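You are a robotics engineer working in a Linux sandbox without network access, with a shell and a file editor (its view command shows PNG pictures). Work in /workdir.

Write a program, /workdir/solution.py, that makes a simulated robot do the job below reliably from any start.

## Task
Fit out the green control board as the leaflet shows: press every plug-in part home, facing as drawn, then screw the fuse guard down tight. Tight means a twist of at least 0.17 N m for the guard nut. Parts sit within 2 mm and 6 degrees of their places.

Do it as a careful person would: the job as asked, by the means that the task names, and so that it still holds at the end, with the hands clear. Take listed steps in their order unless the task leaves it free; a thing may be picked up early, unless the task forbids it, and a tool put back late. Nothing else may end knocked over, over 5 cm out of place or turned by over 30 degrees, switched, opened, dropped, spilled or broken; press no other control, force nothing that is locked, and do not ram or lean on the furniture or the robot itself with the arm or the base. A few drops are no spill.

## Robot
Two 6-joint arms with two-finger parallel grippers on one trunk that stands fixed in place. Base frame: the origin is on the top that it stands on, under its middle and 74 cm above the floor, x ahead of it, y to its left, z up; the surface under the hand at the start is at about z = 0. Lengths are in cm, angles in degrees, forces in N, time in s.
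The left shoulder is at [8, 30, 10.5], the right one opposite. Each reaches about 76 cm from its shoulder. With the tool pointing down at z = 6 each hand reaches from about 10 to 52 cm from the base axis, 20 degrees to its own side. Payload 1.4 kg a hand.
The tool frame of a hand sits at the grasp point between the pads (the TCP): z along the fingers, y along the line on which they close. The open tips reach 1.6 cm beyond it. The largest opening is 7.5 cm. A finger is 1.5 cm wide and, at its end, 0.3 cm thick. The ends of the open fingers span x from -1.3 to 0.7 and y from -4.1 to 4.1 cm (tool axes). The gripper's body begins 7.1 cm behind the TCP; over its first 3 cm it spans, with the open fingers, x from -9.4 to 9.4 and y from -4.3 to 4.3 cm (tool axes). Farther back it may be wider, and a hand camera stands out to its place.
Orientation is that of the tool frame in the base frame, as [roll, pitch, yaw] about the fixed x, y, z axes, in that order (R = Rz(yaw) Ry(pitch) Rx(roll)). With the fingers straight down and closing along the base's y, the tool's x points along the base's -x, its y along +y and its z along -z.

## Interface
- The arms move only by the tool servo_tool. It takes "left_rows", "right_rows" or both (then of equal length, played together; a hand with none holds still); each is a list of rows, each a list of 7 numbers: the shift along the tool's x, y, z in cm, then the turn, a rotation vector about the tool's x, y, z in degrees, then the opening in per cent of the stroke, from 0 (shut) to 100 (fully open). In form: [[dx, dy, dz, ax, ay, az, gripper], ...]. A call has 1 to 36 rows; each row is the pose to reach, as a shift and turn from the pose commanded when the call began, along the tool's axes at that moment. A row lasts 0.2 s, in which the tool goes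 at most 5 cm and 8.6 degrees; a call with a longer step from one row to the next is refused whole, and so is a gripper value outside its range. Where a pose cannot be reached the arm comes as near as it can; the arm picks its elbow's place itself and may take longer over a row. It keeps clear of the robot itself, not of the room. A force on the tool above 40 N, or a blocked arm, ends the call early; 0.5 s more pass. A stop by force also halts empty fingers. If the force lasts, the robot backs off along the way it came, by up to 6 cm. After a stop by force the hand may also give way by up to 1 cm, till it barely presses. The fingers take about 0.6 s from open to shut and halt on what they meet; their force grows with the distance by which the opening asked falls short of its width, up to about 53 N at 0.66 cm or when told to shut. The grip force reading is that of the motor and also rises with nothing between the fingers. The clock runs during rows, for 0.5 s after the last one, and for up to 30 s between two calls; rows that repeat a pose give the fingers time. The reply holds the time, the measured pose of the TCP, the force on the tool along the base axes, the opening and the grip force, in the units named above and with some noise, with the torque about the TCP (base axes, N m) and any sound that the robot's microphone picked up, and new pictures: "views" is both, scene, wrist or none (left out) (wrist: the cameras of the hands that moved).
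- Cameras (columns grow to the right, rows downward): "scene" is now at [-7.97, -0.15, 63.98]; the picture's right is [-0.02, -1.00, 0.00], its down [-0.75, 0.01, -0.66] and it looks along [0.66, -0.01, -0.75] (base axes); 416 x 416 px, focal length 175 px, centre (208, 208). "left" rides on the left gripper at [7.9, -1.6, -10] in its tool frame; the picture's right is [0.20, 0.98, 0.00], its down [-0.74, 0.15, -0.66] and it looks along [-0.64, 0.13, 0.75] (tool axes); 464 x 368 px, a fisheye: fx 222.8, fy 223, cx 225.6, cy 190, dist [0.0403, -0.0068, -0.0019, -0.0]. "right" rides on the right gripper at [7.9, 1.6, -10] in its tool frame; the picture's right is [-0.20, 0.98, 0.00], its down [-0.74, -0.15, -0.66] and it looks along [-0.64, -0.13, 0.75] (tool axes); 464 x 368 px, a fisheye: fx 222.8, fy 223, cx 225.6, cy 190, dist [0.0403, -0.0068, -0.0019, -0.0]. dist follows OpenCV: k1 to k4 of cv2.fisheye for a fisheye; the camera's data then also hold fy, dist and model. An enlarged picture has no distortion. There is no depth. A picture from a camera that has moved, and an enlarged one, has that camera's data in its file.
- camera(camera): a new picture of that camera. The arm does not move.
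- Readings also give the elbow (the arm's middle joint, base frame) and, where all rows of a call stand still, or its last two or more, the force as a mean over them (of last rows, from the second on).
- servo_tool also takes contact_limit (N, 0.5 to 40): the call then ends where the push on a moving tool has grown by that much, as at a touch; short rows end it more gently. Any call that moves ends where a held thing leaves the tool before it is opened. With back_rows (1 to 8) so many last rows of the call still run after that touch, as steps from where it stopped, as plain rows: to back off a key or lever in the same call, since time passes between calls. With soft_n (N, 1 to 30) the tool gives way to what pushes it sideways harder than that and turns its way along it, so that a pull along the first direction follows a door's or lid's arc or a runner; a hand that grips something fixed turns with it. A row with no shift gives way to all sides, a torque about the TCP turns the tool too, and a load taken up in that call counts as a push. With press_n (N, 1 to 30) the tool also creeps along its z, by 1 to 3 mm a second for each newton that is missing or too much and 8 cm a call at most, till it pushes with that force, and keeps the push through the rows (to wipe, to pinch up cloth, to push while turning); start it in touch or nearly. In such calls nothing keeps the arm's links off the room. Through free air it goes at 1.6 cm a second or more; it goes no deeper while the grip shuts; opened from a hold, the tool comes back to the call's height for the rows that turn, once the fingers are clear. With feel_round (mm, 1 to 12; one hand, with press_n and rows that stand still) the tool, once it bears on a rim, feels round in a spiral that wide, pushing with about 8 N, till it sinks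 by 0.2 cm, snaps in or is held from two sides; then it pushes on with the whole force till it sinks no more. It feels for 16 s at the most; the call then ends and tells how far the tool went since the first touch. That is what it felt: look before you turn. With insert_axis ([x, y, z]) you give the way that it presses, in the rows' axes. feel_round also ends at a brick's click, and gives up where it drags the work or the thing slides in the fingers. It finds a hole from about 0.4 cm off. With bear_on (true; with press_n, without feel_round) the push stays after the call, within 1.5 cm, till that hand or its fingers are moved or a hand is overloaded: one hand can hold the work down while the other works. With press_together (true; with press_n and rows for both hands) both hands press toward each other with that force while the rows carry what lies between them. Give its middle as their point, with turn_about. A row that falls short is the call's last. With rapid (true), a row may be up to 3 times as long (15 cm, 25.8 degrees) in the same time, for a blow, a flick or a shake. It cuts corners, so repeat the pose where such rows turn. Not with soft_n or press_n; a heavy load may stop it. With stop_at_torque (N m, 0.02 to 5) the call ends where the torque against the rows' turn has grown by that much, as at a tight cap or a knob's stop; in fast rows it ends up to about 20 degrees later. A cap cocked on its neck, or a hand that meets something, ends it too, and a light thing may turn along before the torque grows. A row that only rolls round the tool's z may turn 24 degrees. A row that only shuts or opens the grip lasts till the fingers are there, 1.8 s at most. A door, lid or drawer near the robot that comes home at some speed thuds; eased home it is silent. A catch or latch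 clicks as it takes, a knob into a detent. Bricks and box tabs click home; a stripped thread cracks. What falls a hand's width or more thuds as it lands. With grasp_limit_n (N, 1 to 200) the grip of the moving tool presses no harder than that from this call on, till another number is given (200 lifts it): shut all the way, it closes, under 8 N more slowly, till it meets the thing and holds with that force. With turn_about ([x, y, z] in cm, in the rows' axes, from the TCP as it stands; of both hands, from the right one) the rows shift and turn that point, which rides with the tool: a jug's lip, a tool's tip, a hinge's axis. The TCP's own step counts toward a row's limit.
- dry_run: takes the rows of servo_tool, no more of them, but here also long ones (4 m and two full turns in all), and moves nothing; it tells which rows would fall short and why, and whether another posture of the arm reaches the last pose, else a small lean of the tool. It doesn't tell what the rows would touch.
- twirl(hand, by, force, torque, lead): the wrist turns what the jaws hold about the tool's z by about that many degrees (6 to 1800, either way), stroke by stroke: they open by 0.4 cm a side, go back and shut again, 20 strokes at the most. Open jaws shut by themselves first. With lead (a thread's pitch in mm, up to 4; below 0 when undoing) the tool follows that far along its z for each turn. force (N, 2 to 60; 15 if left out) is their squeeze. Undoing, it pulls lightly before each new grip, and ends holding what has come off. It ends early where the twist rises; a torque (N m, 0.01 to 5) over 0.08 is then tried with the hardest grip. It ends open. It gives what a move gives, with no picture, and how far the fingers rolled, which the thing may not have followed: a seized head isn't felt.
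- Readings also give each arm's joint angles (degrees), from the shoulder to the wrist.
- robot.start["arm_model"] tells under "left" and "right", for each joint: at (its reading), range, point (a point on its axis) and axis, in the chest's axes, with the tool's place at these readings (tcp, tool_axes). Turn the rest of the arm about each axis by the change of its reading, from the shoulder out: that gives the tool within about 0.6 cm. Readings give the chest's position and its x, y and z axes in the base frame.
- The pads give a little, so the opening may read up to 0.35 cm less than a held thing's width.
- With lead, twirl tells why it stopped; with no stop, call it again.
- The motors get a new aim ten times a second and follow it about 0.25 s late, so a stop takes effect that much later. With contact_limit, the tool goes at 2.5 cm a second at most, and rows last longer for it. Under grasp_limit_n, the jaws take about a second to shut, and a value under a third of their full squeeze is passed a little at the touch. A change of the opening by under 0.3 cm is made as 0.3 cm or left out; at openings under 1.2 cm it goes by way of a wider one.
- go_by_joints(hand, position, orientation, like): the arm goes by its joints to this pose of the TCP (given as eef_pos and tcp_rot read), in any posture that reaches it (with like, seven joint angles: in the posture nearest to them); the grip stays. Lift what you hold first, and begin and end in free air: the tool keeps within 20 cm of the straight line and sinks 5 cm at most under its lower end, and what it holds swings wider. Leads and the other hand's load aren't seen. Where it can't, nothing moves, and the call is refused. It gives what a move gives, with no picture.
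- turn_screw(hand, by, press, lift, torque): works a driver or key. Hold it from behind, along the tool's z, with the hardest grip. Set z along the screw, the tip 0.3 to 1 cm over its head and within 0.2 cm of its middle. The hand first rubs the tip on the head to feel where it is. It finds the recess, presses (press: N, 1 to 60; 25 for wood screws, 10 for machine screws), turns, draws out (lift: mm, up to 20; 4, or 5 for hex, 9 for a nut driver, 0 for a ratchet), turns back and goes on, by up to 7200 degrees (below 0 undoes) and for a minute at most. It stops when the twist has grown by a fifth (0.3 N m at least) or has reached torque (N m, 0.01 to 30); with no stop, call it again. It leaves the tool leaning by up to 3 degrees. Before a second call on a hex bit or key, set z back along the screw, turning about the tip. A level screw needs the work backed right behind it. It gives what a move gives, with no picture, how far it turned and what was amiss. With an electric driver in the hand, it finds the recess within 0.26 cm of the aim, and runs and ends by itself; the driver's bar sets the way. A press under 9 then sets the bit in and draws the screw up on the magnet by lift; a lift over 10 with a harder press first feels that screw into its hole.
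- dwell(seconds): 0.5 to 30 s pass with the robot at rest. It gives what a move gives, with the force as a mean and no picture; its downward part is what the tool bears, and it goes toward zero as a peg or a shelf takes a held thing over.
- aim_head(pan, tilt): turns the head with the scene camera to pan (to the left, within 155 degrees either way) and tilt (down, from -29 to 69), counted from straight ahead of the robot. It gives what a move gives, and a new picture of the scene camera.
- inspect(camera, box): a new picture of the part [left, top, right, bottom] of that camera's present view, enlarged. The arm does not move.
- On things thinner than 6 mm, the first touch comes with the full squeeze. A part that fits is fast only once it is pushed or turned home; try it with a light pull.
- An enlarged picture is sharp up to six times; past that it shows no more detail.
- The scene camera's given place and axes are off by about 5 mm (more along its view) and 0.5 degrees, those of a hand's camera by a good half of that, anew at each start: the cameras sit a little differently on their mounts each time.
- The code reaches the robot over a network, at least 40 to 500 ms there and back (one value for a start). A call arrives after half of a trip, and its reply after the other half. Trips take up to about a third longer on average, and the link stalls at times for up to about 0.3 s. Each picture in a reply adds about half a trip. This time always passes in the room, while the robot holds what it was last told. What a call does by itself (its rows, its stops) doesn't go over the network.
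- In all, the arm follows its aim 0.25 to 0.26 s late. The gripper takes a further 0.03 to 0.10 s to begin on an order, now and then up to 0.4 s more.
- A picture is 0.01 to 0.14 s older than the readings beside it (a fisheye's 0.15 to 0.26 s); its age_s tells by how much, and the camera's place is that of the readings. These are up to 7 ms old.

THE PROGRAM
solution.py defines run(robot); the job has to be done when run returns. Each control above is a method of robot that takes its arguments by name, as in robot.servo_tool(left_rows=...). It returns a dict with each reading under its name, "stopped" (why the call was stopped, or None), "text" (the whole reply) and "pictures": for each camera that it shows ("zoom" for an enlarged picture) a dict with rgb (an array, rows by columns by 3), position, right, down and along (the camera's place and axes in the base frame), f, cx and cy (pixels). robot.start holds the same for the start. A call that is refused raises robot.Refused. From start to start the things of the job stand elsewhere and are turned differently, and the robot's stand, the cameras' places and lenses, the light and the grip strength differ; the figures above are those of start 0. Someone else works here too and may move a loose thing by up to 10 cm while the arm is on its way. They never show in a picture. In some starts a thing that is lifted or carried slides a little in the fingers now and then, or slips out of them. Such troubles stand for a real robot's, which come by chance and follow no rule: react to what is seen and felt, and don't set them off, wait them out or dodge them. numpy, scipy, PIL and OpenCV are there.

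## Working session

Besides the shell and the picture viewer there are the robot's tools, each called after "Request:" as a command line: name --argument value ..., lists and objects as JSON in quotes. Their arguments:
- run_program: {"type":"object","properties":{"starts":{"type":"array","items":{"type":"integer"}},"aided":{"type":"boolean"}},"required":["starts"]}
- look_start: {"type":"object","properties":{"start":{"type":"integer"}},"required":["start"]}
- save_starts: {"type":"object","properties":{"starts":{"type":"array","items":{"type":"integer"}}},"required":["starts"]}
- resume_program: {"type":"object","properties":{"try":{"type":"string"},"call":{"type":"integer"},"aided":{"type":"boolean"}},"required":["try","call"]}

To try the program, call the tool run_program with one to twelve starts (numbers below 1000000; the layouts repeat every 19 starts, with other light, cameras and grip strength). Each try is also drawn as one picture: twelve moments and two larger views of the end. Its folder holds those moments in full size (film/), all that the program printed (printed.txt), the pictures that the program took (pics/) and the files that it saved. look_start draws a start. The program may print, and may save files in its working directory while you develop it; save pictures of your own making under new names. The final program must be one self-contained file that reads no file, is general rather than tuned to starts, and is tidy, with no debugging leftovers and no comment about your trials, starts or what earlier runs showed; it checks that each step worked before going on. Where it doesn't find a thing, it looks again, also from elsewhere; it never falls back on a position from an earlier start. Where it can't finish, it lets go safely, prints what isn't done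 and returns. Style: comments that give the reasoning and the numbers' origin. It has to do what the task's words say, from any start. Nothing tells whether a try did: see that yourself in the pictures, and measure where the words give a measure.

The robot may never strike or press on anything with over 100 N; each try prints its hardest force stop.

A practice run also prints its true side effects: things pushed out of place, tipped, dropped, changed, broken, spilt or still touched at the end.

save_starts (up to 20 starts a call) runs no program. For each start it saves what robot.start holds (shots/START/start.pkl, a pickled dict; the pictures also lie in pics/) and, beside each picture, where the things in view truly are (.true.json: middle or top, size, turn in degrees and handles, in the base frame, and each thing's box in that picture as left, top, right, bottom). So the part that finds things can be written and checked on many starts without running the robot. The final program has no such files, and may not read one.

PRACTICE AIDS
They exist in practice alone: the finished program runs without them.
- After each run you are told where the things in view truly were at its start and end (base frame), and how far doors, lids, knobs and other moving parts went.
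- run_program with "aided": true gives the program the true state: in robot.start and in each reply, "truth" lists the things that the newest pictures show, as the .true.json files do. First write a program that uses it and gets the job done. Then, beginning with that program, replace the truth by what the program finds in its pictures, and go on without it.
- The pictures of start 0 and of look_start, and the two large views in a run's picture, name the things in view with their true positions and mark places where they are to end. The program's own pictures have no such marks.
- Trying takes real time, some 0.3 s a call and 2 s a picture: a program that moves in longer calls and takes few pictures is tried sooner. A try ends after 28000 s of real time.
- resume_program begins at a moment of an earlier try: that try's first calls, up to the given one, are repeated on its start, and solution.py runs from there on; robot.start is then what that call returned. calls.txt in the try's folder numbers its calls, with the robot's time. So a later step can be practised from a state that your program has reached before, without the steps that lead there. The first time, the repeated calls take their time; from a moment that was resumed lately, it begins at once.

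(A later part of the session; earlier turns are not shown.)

```bash
cd /workdir; W=190 ./L 024_start109 | sed -n 150,190p; cd dev; cat show.py; python show.py 024_start109 40-45 47-53 x0.6
```

```text
 197 c133   #53 follow yellow fuse sup 0.69 merit 1.91
 197 c133 in hand [ 1.13 -0.    0.26] [ 1.05 -1.68 -0.25]
 197 c133 plan yellow fuse left inf 1.2 right 0.0 0.7
 197 c133 chain 1.89 right w 0.9 dip 1.6 z [ 0.  -0.2 -1. ]
 197 c133 go left 1 [  0. -40.  85.  10.   0.   0.]
 202 c135 go right 2 [33.44 22.88 70.17 75.77 -5.81 33.29]
 207 c138 run right 0.0 aside 0.03 short 0.05 ang 0.24
 207 c139 facings yellow fuse 50.42 narrow 0.71 3.67 wide 0.71 3.66
 207 c139   #54 follow yellow fuse sup 0.71 merit 3.67
 207 c139 in hand [ 0.05  0.01 -0.07] [-0.41  1.48  0.04]
 207 c139   #55 seat sup 0.85
 207 c139 board off [ 0.01  0.09 -0.08] [-0.13  0.32 -0.04]
 209 c140 run right 0.0 aside 0.08 short 0.10 ang 0.39
 212 c141 run right 0.8 aside 0.04 short 0.13 ang 0.42
 212 c141 Traceback (most recent call last):
  File "solution.py", line 2848, in run
    try: _run(robot)
         ~~~~^^^^^^^
  File "solution.py", line 2788, in run
    Job(robot).run()
    ~~~~~~~~~~~~~~^^
  File "solution.py", line 2770, in run
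    while steps and self.achieve(*steps[0]):
                    ~~~~~~~~~~~~^^^^^^^^^^^
  File "solution.py", line 2749, in achieve
    if self.step(name, seat, troubles):
       ~~~~~~~~~^^^^^^^^^^^^^^^^^^^^^^
  File "solution.py", line 2736, in step
    self.fit(thing, seat)
    ~~~~~~~~^^^^^^^^^^^^^
  File "solution.py", line 2658, in fit
    if Fitting(self, arm, chosen).run():
       ~~~~~~~~~~~~~~~~~~~~~~~~~~~~~~^^
  File "solution.py", line 2419, in run
    if finish():
       ~~~~~~^^
  File "solution.py", line 2450, in press_home
    self.enter()
    ~~~~~~~~~~^^
  File "solution.py", line 2438, in enter
    entered, on_aim = self.tap()
"""python show.py RUN_DIR ids|pattern...  -> tmp/a.png"""
from eng import *
def shape_of(n): return fingers(round(n[1],2)) if isinstance(n,tuple) else LUMP if n=='lump' else {**PARTS,**FIXTURES}.get(n)
def load(f):
    d=pickle.load(open(f,'rb')); V=[]
    for v in d['views']:
        p=dict(v['p']); p['rgb']=cv2.imdecode(p['rgb'],1); V.append(View(p,v['camera'],v['grey'],list(STUFFS)[v['mat']]))
    d['views']=V
    for k in('others','models'):
        if k in d: d[k]=[(shape_of(n),fr) for n,fr in d[k] if shape_of(n)]
    if 'name' in d: d['shape']=shape_of(d['name'])
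    return d
def pics(f,raw=False):
    d=load(f); out=[]
    for i,v in enumerate(d['views']):
        if raw: im=draw(v,None,None)
        elif 'shape' in d: im=draw(v,d['shape'],d['frames'][i],d['others'])
        else:
            im=draw(v,None,None)
            for s,fr in d['models']:
                o=Outline(v,s,fr,[m for m in d['models'] if m[1] is not fr] if len(d['models'])<5 else (),4)
                for u in v.project(carry(fr,o.points)): cv2.circle(im,tuple(u.astype(int)),1,(255,0,255) if s is LUMP else (0,255,0),-1)
        cv2.putText(im,os.path.basename(f)[1:-4][:26],(3,18),0,.65,(255,255,0),2); out.append(im)
    return out
def rundir(r): return sorted(glob.glob(f'/workdir/runs/*{r}'))[-1]
if __name__=='__main__':
    A=sys.argv[2:]; raw='raw' in A; sc=[float(a[1:]) for a in A if a[0]=='x']; A=[a for a in A if a!='raw' and a[0]!='x']; F=[]
    for a in A:
        D=rundir(sys.argv[1])
        if '-' in a: F+=[f for i in range(int(a.split('-')[0]),int(a.split('-')[1])+1) for f in glob.glob(f'{D}/d/{i:04d}_*')]
        else: F+=sorted(glob.glob(f'{D}/d/{int(a):04d}_*' if a.isdigit() else f'{D}/d/*_{a}*'))
    ims=[im for f in F if 'tiles' not in f for im in pics(f,raw)]
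    s=sc[0] if sc else .8 if ims[0].shape[1]>1000 else .6 if len(ims)>6 else 1
    mont(ims,'/workdir/tmp/a.png',max(1,min(len(ims),int(1750/s/ims[0].shape[1]))),s)
```

View /workdir/tmp/a.png

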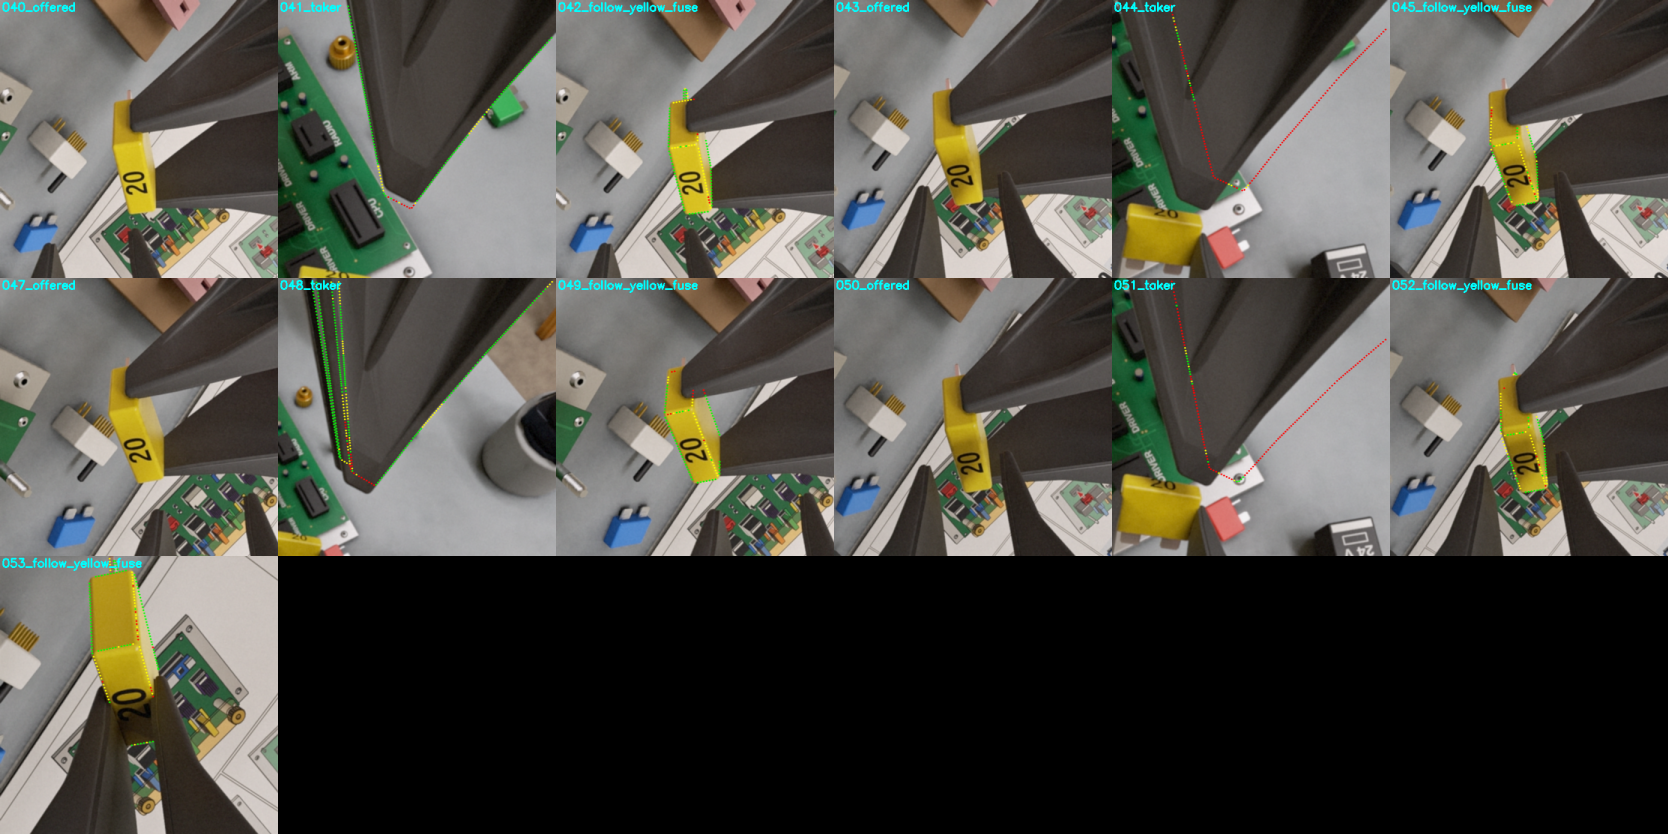

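```bash
cd /workdir; for r in 103 108 111; do echo == $r; W=170 ./L 024_start$r | awk '/survey guard|survey .*MISS/{f=1} f' | grep -vE 'facings| go | rest |^ *File|^  *~|^    ' | cut -c1-150 | head -120; done
```

```text
== 103
  84 c73 survey guard [ 31.7 -35.5   2.2] blue fuse [27.3  6.4  1.2] processor [16.3  7.9  1.4] relay [33.3  2.4  3. ] standoff [ 18.2 -42.8   1.8] nu
 112 c78   #28 examine arming plug sup 0.72 merit 7.83
 112 c78   #29 rack sup 0.66
 112 c78   #30 follow arming plug sup 0.75 merit 7.97
 112 c78 STEP yellow fuse 0
 117 c82   #31 examine yellow fuse sup 0.79 merit 8.56
 117 c82   #32 rack sup 0.60
 117 c82   #33 follow yellow fuse sup 0.79 merit 8.54
 117 c82 plan yellow fuse left 3.1 0.7 right inf 0.7
 117 c82 chain 8.23 left w 2.1 dip 0.7 z [-1.  -0.3  0. ] right w 2.9 dip 1.6 z [-0.3  0.  -1. ]
 123 c85   #34 follow yellow fuse sup 0.82 merit 7.21
 123 c85 sighted [0.32 1.59]
 125 c86 run left 0.0 aside 0.06 short 0.27 ang 0.36
 125 c87   #35 follow yellow fuse sup 0.80 merit 7.14
 125 c87 sighted [0.32 1.62]
 128 c88 run left 1.6 aside 0.11 short -0.07 ang 0.29
 128 c88 arrived [-0.1  -0.    0.07] 0.29 [-0.3  0.8  1.2]
 130 c89 shut 1.97 2.11
 132 c91   #36 follow yellow fuse sup 0.80 merit 4.33
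 132 c91 in hand [-0.06 -0.03  0.06] [ 1.14 -0.56  0.12]
 132 c91 plan yellow fuse left 0.0 0.7 right inf 0.7
 132 c91 chain 5.42 left w 2.1 dip 0.7 z [-1.  -0.2 -0. ] right w 2.9 dip 1.6 z [-0.3  0.  -1. ]
 135 c94   #37 follow yellow fuse sup 0.77 merit 2.63
 135 c94 in hand [ 0.01 -0.   -0.02] [-0.14 -0.12 -0.16]
 138 c96   #38 offered sup 0.74
 138 c97   #39 taker sup 0.54
 138 c97 offered [ 0.11 -0.23  0.9 ] then [-0.16  0.05 -0.4 ]
 138 c97   #40 follow yellow fuse sup 0.69 merit 1.38
 138 c97 sighted [0.13 0.82]
 141 c98 run right 0.0 aside 0.19 short -0.11 ang 0.64
 141 c99   #41 offered sup 0.74
 141 c100   #42 taker sup 0.32
 141 c100 offered [ 0.19 -0.    0.47] then [-0.1   0.45 -0.22]
 141 c100   #43 follow yellow fuse sup 0.74 merit 1.39
 141 c100 sighted [0.01 0.71]
 146 c101 run right 2.5 aside 0.12 short 0.12 ang 0.45
 146 c101 arrived [-0.11  0.04 -0.11] 0.45 [ 0.5 -0.7 -0.2]
 147 c102 shut 2.81 2.90
 150 c105   #44 follow yellow fuse sup 0.72 merit 3.61
 150 c105 in hand [ 0.76  0.04 -1.15] [1.26 0.17 0.99]
 150 c105 plan yellow fuse left inf 0.7 right 0.0 0.7
 150 c105 chain 10.05 right w 2.9 dip 1.6 z [-0.3 -0.  -1. ] left w 0.9 dip 1.6 z [0. 0. 1.] right w 0.9 dip 0.7 z [ 0.  0. -1.]
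 156 c109   #45 follow yellow fuse sup 0.74 merit 6.14
 156 c109 in hand [ 0.01 -0.   -0.01] [ 0.23 -1.18 -0.4 ]
 159 c111   #46 offered sup 0.46
 159 c112   #47 taker sup 0.77
 159 c112 offered [-0.32  0.17 -0.07] then [ 0.06 -0.25  0.46]
 159 c112   #48 follow yellow fuse sup 0.57 merit 2.62
 159 c112 sighted [0.38 0.98]
 162 c113 run left 0.0 aside 0.08 short 0.07 ang 0.21
 162 c114   #49 offered sup 0.47
 162 c115   #50 taker sup 0.31
 162 c115 offered [-0.07 -0.14  0.85] then [ 0.08 -0.17  0.23]
 162 c115   #51 follow yellow fuse sup 0.52 merit 2.37
 162 c115 sighted [0.01 0.6 ]
 167 c116 run left 2.5 aside 0.46 short 0.28 ang 1.29
 169 c117 arrived [ 0.5   0.17 -0.1 ] 1.26 [-0.7  5.9 -1.3]
 169 c117 TROUBLE the fingers don't get round the yellow fuse
 169 c117 STEP yellow fuse 1
 173 c120 plan yellow fuse left inf 0.7 right 0.0 0.7
 173 c120 chain 10.83 right w 2.9 dip 1.6 z [-0.2 -0.  -1. ] left w 2.9 dip 1.0 z [-0.9  0.   0.5] right w 0.9 dip 1.6 z [ 0.   0.3 -1. ]
 178 c123   #52 follow yellow fuse sup 0.75 merit 6.41
 178 c123 in hand [ 0.02  0.   -0.03] [0.12 0.86 0.18]
 181 c125   #53 offered sup 0.55
 181 c126   #54 taker sup 0.84
 181 c126 offered [-0.08 -0.21  0.24] then [0.01 0.37 0.08]
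 181 c126   #55 follow yellow fuse sup 0.61 merit 5.80
 181 c126 sighted [0.35 1.63]
 184 c127 run left 0.0 aside 0.20 short -0.22 ang 0.22
 184 c128   #56 offered sup 0.54
 184 c129   #57 taker sup 0.80
 184 c129 offered [-0.05  0.38 -0.38] then [ 0.04 -0.16  0.31]
 184 c129   #58 follow yellow fuse sup 0.56 merit 4.09
 184 c129 sighted [0.24 1.64]
 188 c130 run left 1.9 aside 0.19 short 0.32 ang 0.12
 190 c131 arrived [-0.15  0.03  0.04] 0.49 [0.2 0.4 1.2]
 195 c132 shut 3.33 2.90
 197 c133 TROUBLE the fingers missed the yellow fuse
 197 c133 STEP yellow fuse 2
 201 c136 put down yellow fuse [ 11.61 -11.75   2.12]
 214 c141 run right 2.0 aside 0.15 short 0.08 ang 0.13
 221 c155   #60 head sup 0.83
 221 c155 rack 0.77 [31.04 17.89 -0.66]
 221 c155 tray 0.65 [ 28.45 -35.73  -0.49]
 221 c155   #61 survey
 221 c155 survey guard [ 31.7 -35.5   2.3] blue fuse [27.3  6.4  1.2] processor [16.3  7.9  1.4] relay [33.3  2.4  3. ] nut [ 26.  -22.7   0.7] radio 
 246 c161   #62 examine yellow fuse sup 0.84 merit 6.45
 246 c161   #63 follow yellow fuse sup 0.83 merit 6.47
 246 c161 plan yellow fuse left 0.7 0.7 right 0.7 0.7
 246 c161 chain 5.50 left w 2.9 dip 0.7 z [-1.  0. -0.] right w 0.9 dip 1.6 z [ 0.   0.3 -1. ]
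 255 c165   #64 follow yellow fuse sup 0.84 merit 7.98
 255 c165 sighted [0.11 2.81]
 257 c166 run left 0.0 aside 0.26 short 0.18 ang 0.75
 259 c167 run left 0.0 aside 0.17 short -0.02 ang 0.28
 259 c168   #65 follow yellow fuse sup 0.86 merit 8.06
 259 c168 sighted [0.08 1.51]
 262 c169 KEY left hand out of reach, approached as far as the arm can row 9 (row 9: the arm would meet the robot's body; short by 0.3 cm and 0.0 degr
 263 c170 found aim left [-0.12  0.04  0.1  -0.11  0.1  -0.02] [-0.2 -0.8 -0.2]
 263 c170 TROUBLE the left arm stopped: left hand out of reach, approached as far as the arm can
 263 c170 STEP yellow fuse 3
 273 c186   #67 head sup 0.83
 273 c186 rack 0.78 [31.06 17.88 -0.69]
 273 c186 tray 0.65 [ 28.41 -35.7   -0.43]
 273 c186   #68 survey
 273 c186 survey guard [ 31.8 -35.5   2.3] blue fuse [27.3  6.4  1.2] relay [33.3  2.4  3. ] nut [ 26.  -22.7   0.7] radio [36.9 14.   2.5] nut [ 23.7
 299 c192   #69 examine yellow fuse sup 0.86 merit 5.88
 299 c192   #70 follow yellow fuse sup 0.84 merit 5.86
 299 c192 plan yellow fuse left 1.4 0.7 right 0.8 0.7
 299 c192 chain 6.35 left w 2.9 dip 0.7 z [1. 0. 0.] right w 0.9 dip 1.6 z [ 0.   0.3 -1. ]
 307 c195   #71 follow yellow fuse sup 0.88 merit 8.25
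 307 c195 sighted [0.18 1.94]
 309 c196 run left 0.0 aside 0.21 short -0.01 ang 0.48
 309 c197   #72 follow yellow fuse sup 0.87 merit 8.18
 309 c197 sighted [0.07 1.29]
 312 c198 KEY left hand out of reach, approached as far as the arm can row 10 (row 10: the arm would meet the robot's body; short by 0.4 cm and 0.0 de
 313 c199 found aim left [-0.14  0.06  0.05 -0.09  0.1  -0.04] [ 0.9 -0.1  0.2]
 313 c199 TROUBLE the left arm stopped: left hand out of reach, approached as far as the arm can
 313 c199 STEP yellow fuse 4
 325 c216   #74 head sup 0.83
 325 c216 rack 0.78 [31.06 17.88 -0.7 ]
== 108
  99 c78 survey guard [ 37.2 -31.4   2.3] relay [24.9 10.6  1.6] relay [49.4 32.4  1.8] green fuse [33.6  8.1  1.3] arming plug [22.3 17.1  0.9] radio
 128 c83   #28 examine driver sup 0.87 merit 6.86
 128 c83   #29 follow driver sup 0.85 merit 6.79
 133 c86   #30 survey
 133 c86 survey guard [ 37.2 -31.4   2.3] relay [24.9 10.6  1.6] relay [49.4 32.4  1.8] green fuse [33.6  8.1  1.3] arming plug [22.3 17.1  0.9] radio
 139 c92   #31 examine orange fuse sup 0.88 merit 2.35
 139 c92   #32 follow orange fuse sup 0.89 merit 2.34
 142 c94   #33 survey
 142 c94 survey guard [ 37.2 -31.4   2.3] relay [24.9 10.6  1.6] relay [49.4 32.4  1.8] green fuse [33.6  8.1  1.3] arming plug [22.3 17.1  0.9] radio
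 146 c96 astray left [ 0.17  3.55 -5.48  3.24 -0.85  0.58]
 147 c97 found aim left [ 0.08  0.24 -0.37  0.29 -0.17  0.05] [-0.3 -0.5  0.2]
 154 c102   #34 examine yellow fuse sup 0.87 merit 6.36
 154 c102   #35 follow yellow fuse sup 0.88 merit 6.35
 154 c102 STEP yellow fuse 0
 154 c102 plan yellow fuse left inf 0.7 right inf 0.7
 154 c102 plan yellow fuse left 2.6 0.7 right inf 0.7
 154 c102 chain 8.84 left w 2.9 dip 0.7 z [ 1.   0.  -0.3] right w 0.9 dip 1.3 z [ 0.   0.3 -1. ]
 163 c106   #36 follow yellow fuse sup 0.80 merit 5.61
 163 c106 sighted [0.43 0.43]
 165 c107 run left 0.0 aside 0.15 short 0.07 ang 0.50
 165 c108   #37 follow yellow fuse sup 0.86 merit 6.08
 165 c108 sighted [0.29 0.5 ]
 169 c109 run left 1.6 aside 0.08 short 0.12 ang 0.44
 169 c109 arrived [ 0.   -0.07 -0.12] 0.44 [ 0.  -0.6  0.7]
 170 c110 shut 2.79 2.90
 172 c112   #38 follow yellow fuse sup 0.77 merit 3.30
 172 c112 in hand [-0.21 -0.02  0.21] [ 0.31 -0.3  -1.46]
 172 c112 plan yellow fuse left 0.0 0.7 right inf 0.7
 172 c112 chain 5.82 left w 2.9 dip 0.7 z [ 1.  -0.  -0.3] right w 0.9 dip 1.3 z [ 0.  -0.3 -1. ]
 176 c115   #39 follow yellow fuse sup 0.78 merit 4.47
 176 c115 in hand [ 0.04  0.01 -0.07] [-0.34 -0.11 -0.17]
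 183 c119   #40 offered sup 0.65
 183 c120   #41 taker sup 0.80
 183 c120 offered [-0.16 -0.07  0.24] then [ 0.05 -0.08 -0.11]
 183 c120   #42 follow yellow fuse sup 0.78 merit 3.49
 183 c120 sighted [0.35 1.  ]
 186 c121 run right 0.0 aside 0.15 short 0.09 ang 0.29
 186 c122   #43 offered sup 0.60
 186 c123   #44 taker sup 0.77
 186 c123 offered [-0.28 -0.19  0.05] then [-0.01  0.05 -0.06]
 186 c123   #45 follow yellow fuse sup 0.83 merit 2.92
 186 c123 sighted [0.31 1.15]
 191 c124 run right 2.2 aside 0.43 short 0.35 ang 0.98
 192 c125 arrived [ 0.15 -0.22  0.02] 0.98 [-3.1 -2.4  5. ]
 193 c126 shut 0.00 0.90
 195 c127 TROUBLE the fingers missed the yellow fuse
 195 c127 STEP yellow fuse 1
 200 c130 plan yellow fuse left 0.0 0.7 right inf 0.7
 200 c130 chain 5.75 left w 2.9 dip 0.7 z [ 1.   0.  -0.3] right w 0.9 dip 1.3 z [ 0.  -0.3 -1. ]
 208 c135   #46 follow yellow fuse sup 0.77 merit 4.35
 208 c135 in hand [ 0.02 -0.01 -0.02] [-0.02  0.2   0.07]
 213 c138   #47 offered sup 0.63
 213 c139   #48 taker sup 0.75
 213 c139 offered [-0.27  0.14  0.34] then [-0.07  0.11 -0.19]
 213 c139   #49 follow yellow fuse sup 0.77 merit 3.26
 213 c139 sighted [0.37 1.31]
 216 c140 run right 0.0 aside 0.30 short -0.08 ang 0.23
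 218 c141 run right 0.0 aside 0.24 short 0.13 ang 0.19
 218 c142   #50 offered sup 0.51
 218 c143   #51 taker sup 0.45
 218 c143 offered [-0.14  0.05  1.29] then [ 0.06 -0.07 -0.42]
 218 c143   #52 follow yellow fuse sup 0.56 merit 2.24
 218 c143 sighted [0.05 0.42]
 223 c144 run right 2.2 aside 0.37 short 0.18 ang 0.63
 224 c145 arrived [ 0.27  0.12 -0.04] 0.67 [-1.8 -1.3  3.1]
 225 c146 shut 0.81 0.90
 228 c149   #53 follow yellow fuse sup 0.65 merit 1.34
 228 c149 in hand [ 0.12  0.01 -0.1 ] [-1.08  3.43 -1.54]
 228 c149 plan yellow fuse left inf 0.6 right 0.0 0.6
 228 c149 chain 0.64 right w 0.9 dip 1.3 z [-0.  -0.3 -0.9]
 239 c153 run right 0.0 aside 0.05 short -0.04 ang 0.37
 239 c154   #54 follow yellow fuse sup 0.73 merit 2.94
 239 c154 in hand [-0.01 -0.01 -0.  ] [-0.08  1.53  0.05]
 239 c154   #55 seat sup 0.85
 239 c154 board off [-0.    0.08  0.02] [-0.28  0.16 -0.02]
 241 c155 run right 0.0 aside 0.35 short 0.05 ang 0.46
 243 c156 run right 0.0 aside 0.03 short 0.32 ang 0.35
 246 c157 run right 0.8 aside 0.14 short 0.07 ang 0.44
 246 c157 Traceback (most recent call last):
NameError: name 'offset' is not defined
 246 c157 END real 384.89 cpu 41.88
== 111
  78 c76 survey guard [ 36.9 -50.2   2.3] relay [21.8 -2.8  1.6] radio [ 18.3 -19.2   1.2] relay [ 43.7 -16.2   1.6] blue fuse [ 5.4 -7.1  0.7] arming
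 105 c81   #28 examine driver sup 0.77 merit 6.64
 105 c81   #29 neighbour relay sup 0.86 merit 8.86
 105 c81   #30 neighbour yellow fuse sup 0.80 merit 7.72
 105 c81   #31 follow driver sup 0.77 merit 6.59
 117 c87   #32 examine processor sup 0.87 merit 10.70
 117 c87   #33 follow processor sup 0.87 merit 10.66
 117 c87 STEP yellow fuse 0
 129 c94   #34 examine yellow fuse sup 0.82 merit 8.29
 129 c94   #35 neighbour driver sup 0.80 merit 6.02
 129 c94   #36 follow yellow fuse sup 0.81 merit 8.30
 129 c94 plan yellow fuse left inf 5.8 right 0.8 0.3
 129 c94 chain 9.42 right w 2.9 dip 0.7 z [-1.  0. -0.] left w 0.9 dip 1.6 z [0. 0. 1.] right w 2.9 dip 1.6 z [ 0.  0. -1.]
 135 c97   #37 follow yellow fuse sup 0.82 merit 7.15
 135 c97 sighted [0.63 2.52]
 137 c98 run right 0.0 aside 0.07 short 0.16 ang 0.30
 137 c99   #38 follow yellow fuse sup 0.76 merit 5.32
 137 c99 sighted [0.16 1.17]
 141 c100 run right 1.6 aside 0.03 short 0.01 ang 0.28
 141 c100 arrived [ 0.   -0.02 -0.01] 0.28 [-0.3 -0.7  0.7]
 142 c101 shut 2.81 2.90
 144 c103   #39 follow yellow fuse sup 0.65 merit 3.60
 144 c103 in hand [-0.05  0.06  0.03] [0.34 1.31 0.29]
 144 c103 plan yellow fuse left inf 5.8 right 0.0 0.3
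 144 c103 chain 8.48 right w 2.9 dip 0.7 z [-1. -0.  0.] left w 0.9 dip 1.6 z [0. 0. 1.] right w 2.9 dip 1.6 z [ 0.  0. -1.]
 147 c106 far 0.49 3.48 0.49 3.48
 147 c106 again 0.49 3.48 0.39 3.73
 147 c106   #40 follow yellow fuse sup 0.49 merit 3.48
 147 c106 in hand [ 0.04  0.   -0.02] [ 0.62  0.68 -0.64]
 152 c109   #41 offered sup 0.55
 152 c110   #42 taker sup 0.83
 152 c110 offered [ 0.22 -1.25  1.  ] then [ 0.05  0.09 -0.51]
 152 c110   #43 follow yellow fuse sup 0.59 merit 2.85
 152 c110 sighted [0.04 1.1 ]
 155 c111 run left 0.0 aside 0.10 short 0.04 ang 0.13
 155 c112   #44 offered sup 0.51
 155 c113   #45 taker sup 0.70
 155 c113 offered [-0.37  0.48  0.79] then [ 0.17  0.06 -0.43]
 155 c113   #46 follow yellow fuse sup 0.54 merit 2.49
 155 c113 sighted [0.11 0.89]
 159 c114 run left 2.5 aside 0.21 short 0.09 ang 0.51
 160 c115 arrived [ 0.14 -0.03 -0.06] 0.53 [-0.6  3.8  0.8]
 161 c116 shut 0.81 0.90
 164 c119 far 0.40 1.39 0.40 1.40
 164 c119 again 0.40 1.39 0.39 1.38
 164 c119   #47 follow yellow fuse sup 0.40 merit 1.39
 164 c119 in hand [-0.12  0.06 -0.11] [-0.56  5.27 -1.43]
 164 c119 plan yellow fuse left 0.0 5.8 right inf 0.3
 164 c119 chain 4.71 left w 0.9 dip 1.6 z [-0.   0.1  1. ] right w 0.9 dip 0.7 z [ 0.  0. -1.]
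 175 c125 far 0.44 0.89 0.41 0.87
 175 c125 again 0.44 0.89 0.38 0.85
 175 c125   #48 follow yellow fuse sup 0.44 merit 0.89
 175 c125 in hand [ 0.02 -0.01 -0.1 ] [0.95 0.93 0.01]
 178 c127   #49 offered sup 0.61
 178 c128   #50 taker sup 0.70
 178 c128 offered [ 1.07 -0.24 -0.67] then [ 0.22  0.52 -0.14]
 178 c128   #51 follow yellow fuse sup 0.53 merit 0.45
 178 c128 sighted [0.53 1.8 ]
 181 c129 run right 0.0 aside 0.27 short 0.07 ang 0.83
 183 c130 run right 0.0 aside 0.37 short -0.08 ang 0.97
 185 c131 run right 0.0 aside 0.07 short -0.04 ang 0.16
 185 c132   #52 offered sup 0.66
 185 c133   #53 taker sup 0.68
 185 c133 offered [-0.21  0.22 -0.33] then [0.16 0.16 0.76]
 185 c133 far 0.47 0.24 0.50 0.60
 185 c133 again 0.47 0.24 0.61 1.04
 185 c133   #54 follow yellow fuse sup 0.47 merit 0.24
 185 c133 sighted [0.09 0.35]
 189 c134 run right 1.6 aside 0.23 short -0.03 ang 0.52
 191 c135 arrived [ 0.08 -0.02 -0.01] 0.11 [-2.5 -0.1 -0.1]
 192 c136 STOPPED stopped in row 1 (right hand): the force on the tool passed its limit at 40 N (the readings are from after the stop); the commanded 
chest axes: [[1.0, 0.0, 0.0], [0.0, 1.0, 0.0], [0.0, 0.0, 1.0]]
head pan, tilt: [0.0, 58.0]
stops so far: 1, the hardest at 40 N
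stopped in row 1 (right hand): the force on the tool passed its limit at 40 N (the readings are from after the stop); the commanded pose is now the me
 192 c136 KEY stops so far 1, the hardest at 40 N
 192 c136 KEY stopped in row 1 (right hand) the force on the tool passed its limit at 40 N (the readings are from after the stop); the commanded pose 
 193 c137 KEY stops so far 1, the hardest at 40 N
 193 c137 found aim right [-0.04  0.03 -0.02 -0.    0.14 -0.  ] [ 0.  -0.6 -0.2]
 193 c137 TROUBLE the right arm stopped: stopped in row 1 (right hand): the force on the tool passed its limit at 40 N (the readings are from after th
 193 c137 STEP yellow fuse 1
 194 c138 KEY stops so far 1, the hardest at 40 N
 194 c139 KEY stops so far 1, the hardest at 40 N
 197 c140 KEY stops so far 1, the hardest at 40 N
 197 c140 plan yellow fuse left 0.0 5.8 right inf 0.3
 197 c140 chain 4.79 left w 0.9 dip 1.6 z [0.  0.1 1. ] right w 2.9 dip 1.3 z [ 0.  0. -1.]
 199 c141 KEY stops so far 1, the hardest at 40 N
 201 c142 KEY stops so far 1, the hardest at 40 N
 201 c143 far 0.43 0.30 0.39 0.25
 201 c143 again 0.43 0.30 0.42 0.43
 201 c143   #55 follow yellow fuse sup 0.43 merit 0.30
 201 c143 in hand [ 0.02 -0.03 -0.05] [ 1.   -0.08  0.21]
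 203 c144 KEY stops so far 1, the hardest at 40 N
 203 c145   #56 offered sup 0.55
 203 c146   #57 taker sup 0.82
 203 c146 offered [-0.26  0.1  -0.18] then [0.26 0.02 0.48]
 203 c146   #58 follow yellow fuse sup 0.60 merit 1.92
 203 c146 sighted [0.28 0.59]
 206 c147 KEY stops so far 1, the hardest at 40 N
 206 c147 run right 0.0 aside 0.12 short -0.07 ang 0.70
 206 c148   #59 offered sup 0.56
 206 c149   #60 taker sup 0.78
 206 c149 offered [0.21 0.21 0.08] then [-0.08 -0.02 -0.1 ]
 206 c149   #61 follow yellow fuse sup 0.68 merit 2.08
 206 c149 sighted [0.08 1.37]
 210 c150 KEY stops so far 1, the hardest at 40 N
 210 c150 run right 2.2 aside 0.06 short 0.10 ang 0.25
 210 c150 arrived [-0.04 -0.04 -0.1 ] 0.25 [-1.7 -2.2 -0.9]
 212 c151 KEY stops so far 1, the hardest at 40 N
 212 c151 shut 2.83 2.90
 212 c152 KEY stops so far 1, the hardest at 40 N
 215 c153 KEY stops so far 1, the hardest at 40 N
 215 c154   #62 follow yellow fuse sup 0.76 merit 2.44
 215 c154 in hand [ 0.    0.08 -0.08] [-1.55 -0.95 -1.43]
 215 c154 plan yellow fuse left inf 5.8 right 0.0 0.1
 215 c154 chain 0.10 right w 2.9 dip 1.3 z [ 0.  0. -1.]
 218 c155 KEY stops so far 1, the hardest at 40 N
 220 c156 KEY stops so far 1, the hardest at 40 N
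 222 c157 KEY stops so far 1, the hardest at 40 N
 224 c158 KEY stops so far 1, the hardest at 40 N
```

```bash
cd /workdir; sed -n 75,290p src/d_vision.py
```

```text
        keep = rim | ((normals[:, 0] * normals[:, 1]).sum(1) < 0.8)
        edges, normals, rim = edges[keep], normals[keep], rim[keep]
        ends = view.project(carry(frame, shape.corners[edges[:, :2]]))
        count = np.minimum(norm(ends[:, 1] - ends[:, 0]) / spacing + 0.6, 150).astype(int)
        which = np.repeat(np.arange(len(edges)), count)
        along = (np.arange(len(which)) - np.repeat(np.cumsum(count) - count, count) + 0.5) / count[which]
        edges, normals, rim = edges[which], normals[which], rim[which]
        start, run = shape.corners[edges[:, 0]], shape.corners[edges[:, 1]] - shape.corners[edges[:, 0]]
        points, radius = start + along[:, None] * run, shape.radius[edges[:, 2]]
        pixels = view.project(carry(frame, points))
        keep = view.inside(pixels, 4) & (np.minimum(along, 1 - along) * norm(run) >= radius)
        keep &= (carry(frame, points) - view.eye) @ view.camera[:3, 2] > 2
        edges, normals, rim, points, radius, pixels, run, along = (
            a[keep] for a in (edges, normals, rim, points, radius, pixels, run, along))
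        tangent = unit(view.project(carry(frame, points + 0.01 * unit(run))) - pixels)
        across = tangent[:, ::-1] * [1, -1]
        # What lies a little to each side tells whether the edge shows, and between which stuffs.
        sides = np.concatenate([pixels - 1.3 * across, pixels + 1.3 * across])
        distance, thing, face, stuff = (a.reshape(2, -1) for a in view.cast(sides, [(shape, frame), *others]))
        face = np.where(thing == 0, face, -1)
        own = (face == edges[:, 2]) | (face == edges[:, 3])
        own |= (thing == 0) & (np.abs(distance - norm(points - eye)) < 0.12)
        hidden = (distance < norm(points - eye) - 0.4) & ~own
        alike = (thing == 0).all(0) & (stuff[0] == stuff[1])
        flush = alike & ((shape.planes[face[0], :3] * shape.planes[face[1], :3]).sum(1) > 0.8)
        keep = own.any(0) & ~hidden.any(0) & ~flush & ~PATCHY[shape.stuff[edges[:, 2]]]
        # A rounded edge shows inside the sharp one: where the ray grazes it, or halfway round.
        outward = normals.sum(1)
        graze = unit(np.cross(run, points - eye))
        graze *= np.sign((graze * outward).sum(1))[:, None]
        self.inset = (radius[:, None] * (np.where(rim[:, None], graze, unit(outward)) - outward))[keep]
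        self.points, self.across = points[keep] + self.inset, across[keep]
        self.stuff = np.where(PATCHY[stuff], -1, stuff)[:, keep]
        self.edges, self.along, self.run = edges[keep], along[keep], unit(run[keep])
        self.weight = np.where(stuff[0] == stuff[1], np.where(radius > 0, 0.25, 0.4), 1.0)[keep]
        self.weight[(PATCHY[stuff] & (stuff >= 0)).any(0)[keep]] *= 0.3

    def seek(self, frame, reach, vote=False):
        """Search across each edge, this many pixels to either side, for the likeliest step in colour.

        With vote, the steps first agree on one shift of the whole outline, which keeps an edge from
        settling on a gleam or shadow that happens to be near.
        """
        view = self.view
        pixels = view.project(carry(frame, self.points))
        steps = np.arange(-int(reach) - 4, int(reach) + 5)
        line = pixels[:, None] + steps[:, None] * self.across[:, None]
        aside = 1.5 * self.across[:, None, ::-1] * [1, -1]
        tone = (sample(view.tone, line - aside) + sample(view.tone, line) + sample(view.tone, line + aside)) / 3
        step = norm(tone[:, 2:] - tone[:, :-2])
        left, step, right = step[:, 2:-4], step[:, 3:-3], step[:, 4:-2]
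        tints = tint(np.maximum(tone ** 2 - 0.03, 0))
        fit = 0
        for side, (near, far) in enumerate([(slice(1, -7), slice(7, -1)), (slice(7, -1), slice(1, -7))]):
            known = self.stuff[side] >= 0
            like = np.maximum(likeness(tints, self.stuff[side][:, None], view.close), -3)
            # Where nothing is known behind an outline, the stuff should at least end there.
            ends = (self.stuff[1 - side] < 0)[:, None] * -0.4 * (like[:, far] + 3)
            fit = fit + known[:, None] * (like[:, near] + ends)
        steps = steps[4:-4]
        peak = (step >= left) & (step >= right) & (step >= 0.014) & view.inside(line[:, 4:-4], 2)
        trust = peak * np.minimum(step / 0.05, 1) * np.exp(0.6 * fit)
        away = steps / reach
        if vote:
            votes = cv2.dilate(np.float32(trust * np.sqrt(np.minimum(step, 0.25))), np.ones((1, 2 * int(reach / 8) + 1)))
            shifts = grid(17, int(reach) / 8).reshape(-1, 2)
            shifts = shifts[norm(shifts) <= int(reach)]
            columns = np.rint(self.across @ shifts.T).astype(int) + int(reach)
            tally = self.weight @ np.take_along_axis(cv2.blur(votes, (2 * int(reach / 12) + 1, 1)), columns, 1)
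            agreed = shifts[(tally * (1 - 0.15 * (norm(shifts) / reach) ** 2)).argmax()]
            away = 2 * (steps - (self.across @ agreed)[:, None]) / reach
        score = np.where(peak, np.log(np.minimum(step, 0.25) + 0.01) + fit - 1.5 * away ** 2, -np.inf)
        best = np.arange(len(score)), score.argmax(1)
        bend = left[best] - 2 * step[best] + right[best]
        offset = steps[best[1]] + np.clip(0.5 * (left[best] - right[best]) / np.minimum(bend, -1e-6), -0.5, 0.5)
        self.found = pixels + offset[:, None] * self.across
        self.trust = trust[best]

    def misses(self, frame):
        return ((self.found - self.view.project(carry(frame, self.points))) * self.across).sum(1)

    def borne(self, frame):
        """From 0 to 1: how well the picture bears each point out."""
        return np.minimum(2 * self.trust, 1) * np.exp(-(self.misses(frame) / 2.0) ** 2)

    def slopes(self, frame, pivot):
        """How each point moves across its edge for a shift (cm) and a turn (degrees) about the pivot."""
        view, points = self.view, carry(frame, self.points)
        local = (points - view.eye) @ view.camera[:3, :3]
        deep = -(self.across * local[:, :2]).sum(1) / local[:, 2]
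        pull = np.column_stack([self.across, deep]) * (view.f / local[:, 2:]) @ view.camera[:3, :3].T
        return np.hstack([pull, np.radians(np.cross(points - pivot, pull))])


class Fit:
    """The pose of a shape that best explains the edges in some views.

    The search starts reach (cm) wide and narrows to about a pixel. The guess also acts as a prior,
    with these spreads (cm, degrees) along the given axes. With slack (cm), each view may see the
    shape that much shifted, as the arm's place is known no better. support is the share of the
    shape's edges that the views bear out.
    """

    def __init__(self, views, shape, guess, others=(), reach=0.3, spread=(1, 1, 1, 15, 15, 15), axes=None,
                 pivot=None, slack=1e-4, spacing=7.0):
        frame, nudges = guess, np.zeros((len(views), 3))
        pivot = shape.middle if pivot is None else carry(inverse(guess), pivot)
        whiten = np.kron(np.eye(2), (np.eye(3) if axes is None else axes).T) / np.array(spread, float)[:, None]
        normal = prior = block_diag(whiten.T @ whiten, np.eye(nudges.size) / slack ** 2)
        widest = [max(reach * view.scale(carry(guess, pivot)), 3) for view in views]
        stages = 2 + int(np.log(max(widest) / 2.5) / np.log(1.8) + 0.3)
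        for stage, reaches in enumerate(np.geomspace(widest, np.full(len(views), 2.5), stages)):
            outlines = [Outline(v, shape, shift(*n) @ frame, others, spacing) for v, n in zip(views, nudges)]
            seen = [(i, outline) for i, outline in enumerate(outlines) if len(outline.points)]
            for i, outline in seen:
                outline.seek(shift(*nudges[i]) @ frame, reaches[i], stage == 0 and reaches[i] > 5)
            for narrowing in (0.6, 0.4, 0.28):
                point = carry(frame, pivot)
                drift = np.r_[point - carry(guess, pivot), spin_of(frame[:3, :3] @ guess[:3, :3].T), nudges.ravel()]
                normal, pull = prior.copy(), -prior @ drift
                for i, outline in seen:
                    miss, width = outline.misses(shift(*nudges[i]) @ frame), narrowing * reaches[i]
                    slopes = outline.slopes(frame, point)
                    slopes = np.hstack([slopes, np.kron(np.eye(len(views))[i], slopes[:, :3])])
                    # Neighbours on an edge err alike, so each counts as if it were good to 1.5 pixels only.
                    w = outline.weight * outline.trust / (1 + (miss / width) ** 2) ** 2 / max(1.5, 0.4 * width) ** 2
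                    normal += slopes.T * w @ slopes
                    pull += slopes.T @ (w * miss)
                step = np.linalg.solve(normal, pull)
                frame = shift(*step[:3]) @ turned_about(frame, spin(step[3:6]), point)
                nudges += step[6:].reshape(-1, 3)
        self.views, self.shape, self.others = views, shape, others
        self.frame, self.frames = frame, [shift(*nudge) @ frame for nudge in nudges]
        self.pivot, self.covariance = carry(frame, pivot), np.linalg.inv(normal)[:6, :6]
        self.count = sum(outline.weight @ outline.borne(self.frames[i]) for i, outline in seen)
        self.support = self.count / (sum(outline.weight.sum() for _, outline in seen) + 3)

    @cached_property
    def merit(self):
        """What speaks for the pose, in square cm a view: colours and edges that show, less those that don't."""
        total = 0.0
        for view, frame in zip(self.views, self.frames):
            middle = carry(frame, self.shape.middle)
            axes = swing(view.camera[:3, 2], middle - view.eye) @ view.camera[:3, :2]
            pixels = view.project(middle + grid(int(self.shape.reach / 0.04), 0.08).reshape(-1, 2) @ axes.T)
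            distance, _, _, stuff = view.cast(pixels, [(self.shape, frame)])
            pixels, distance, stuff = (a[(stuff >= 0) & view.inside(pixels, 2)] for a in (pixels, distance, stuff))
            beyond, _, _, behind = view.cast(pixels, self.others)
            shown = distance < beyond + 0.3
            if shown.any():
                colours = sample(view.rgb, pixels[shown])
                total += 0.08 ** 2 * evidence(view, colours, [stuff[shown]], behind[shown]).sum()
            outline = Outline(view, self.shape, frame, self.others, 0.08 * view.scale(middle))
            if len(outline.points):
                outline.seek(frame, 3)
                total += 0.08 * 0.3 * outline.weight @ (outline.borne(frame) - 0.3)
        return total / len(self.views)


def grid(count, step):
    """A square of points about 0, as rows by columns by (x, y)."""
    line = (np.arange(count) - (count - 1) / 2) * step
    return np.stack(np.meshgrid(line, line), -1)


def sought(views, shape, guess, others, spread, axes, worth, pivot=None):
    """The best of the fits that start from nine places round a guess, which together reach about 1.3 cm from it."""
    shifts = grid(3, 0.75).reshape(-1, 2) @ views[0].camera[:3, :2].T
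    return max((Fit(views, shape, shift(*by) @ guess, others, 0.55, spread, axes, None if pivot is None else pivot + by)
                for by in shifts), key=worth)


def edge_field(image, contrast):
    """Each edge as (cos, sin) of twice its direction, so that crossing edges cancel."""
    gx, gy = (cv2.Sobel(image, cv2.CV_32F, *d, scale=1 / 8) for d in ((1, 0), (0, 1)))
    strength = (gx * gx + gy * gy).sum(-1, keepdims=True)
    return np.stack([(gx * gx - gy * gy).sum(-1), 2 * (gx * gy).sum(-1)], -1) / (strength + contrast ** 2)


class Gallery:
    """Coarse pictures of a shape from all round, to find its pose where nothing is known of it."""

    CELL, FINE, SIDES, ROLLS = 0.2, 3, 200, 24

    def __init__(self, shape):
        self.shape, self.stuffs = shape, np.unique(shape.stuff)
        self.cells = int(2 * shape.reach / self.CELL) + 1
        k = np.arange(self.SIDES) + 0.5
        height, around = 1 - 2 * k / self.SIDES, k * np.pi * (3 - np.sqrt(5))
        flat = np.sqrt(1 - height ** 2)
        self.cameras = [swing(Z, d) for d in np.c_[flat * np.cos(around), flat * np.sin(around), height]]
        size = self.cells * self.FINE
        rays = unit(np.dstack([grid(size, self.CELL / self.FINE), np.full((size, size), 18.0)]).reshape(-1, 3))
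        pictures = []
        for camera in self.cameras:
            face = shape.cast(shape.middle - 18.0 * camera[:, 2], rays @ camera.T)[1].reshape(size, size)
            cover = ((shape.stuff[face][..., None] == self.stuffs) & (face >= 0)[..., None]).astype(np.float32)
            sharp = cover[..., ~PATCHY[self.stuffs]]
            shading = (0.15 * shape.planes[face, :3] * sharp.sum(-1, keepdims=True)).astype(np.float32)
            edges = edge_field(cv2.GaussianBlur(np.dstack([sharp, shading]), (0, 0), 0.8), 0.12)
            pictures.append(self.shrunk(np.dstack([cover, edges])).ravel())
        self.pictures = np.array(pictures)

    def shrunk(self, image):
        size = len(image) // self.FINE
        return image.reshape(size, self.FINE, size, self.FINE, -1).mean((1, 3))

    def guesses(self, view, place, span, others, count):
        """The best few distinct poses, with the shape's middle within span of a place."""
        camera = swing(view.camera[:3, 2], place - view.eye) @ view.camera[:3, :3]
        stride, steps = 1, int(span / self.CELL)
        if steps > 5:
            stride, steps = 2, steps // 2
        size = (self.cells + 2 * steps * stride) * self.FINE
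        pitch, wide = self.CELL / self.FINE, int(size * 1.42) // 2 * 2
        pixels = view.project(place + grid(wide, pitch) @ camera[:, :2].T)
```

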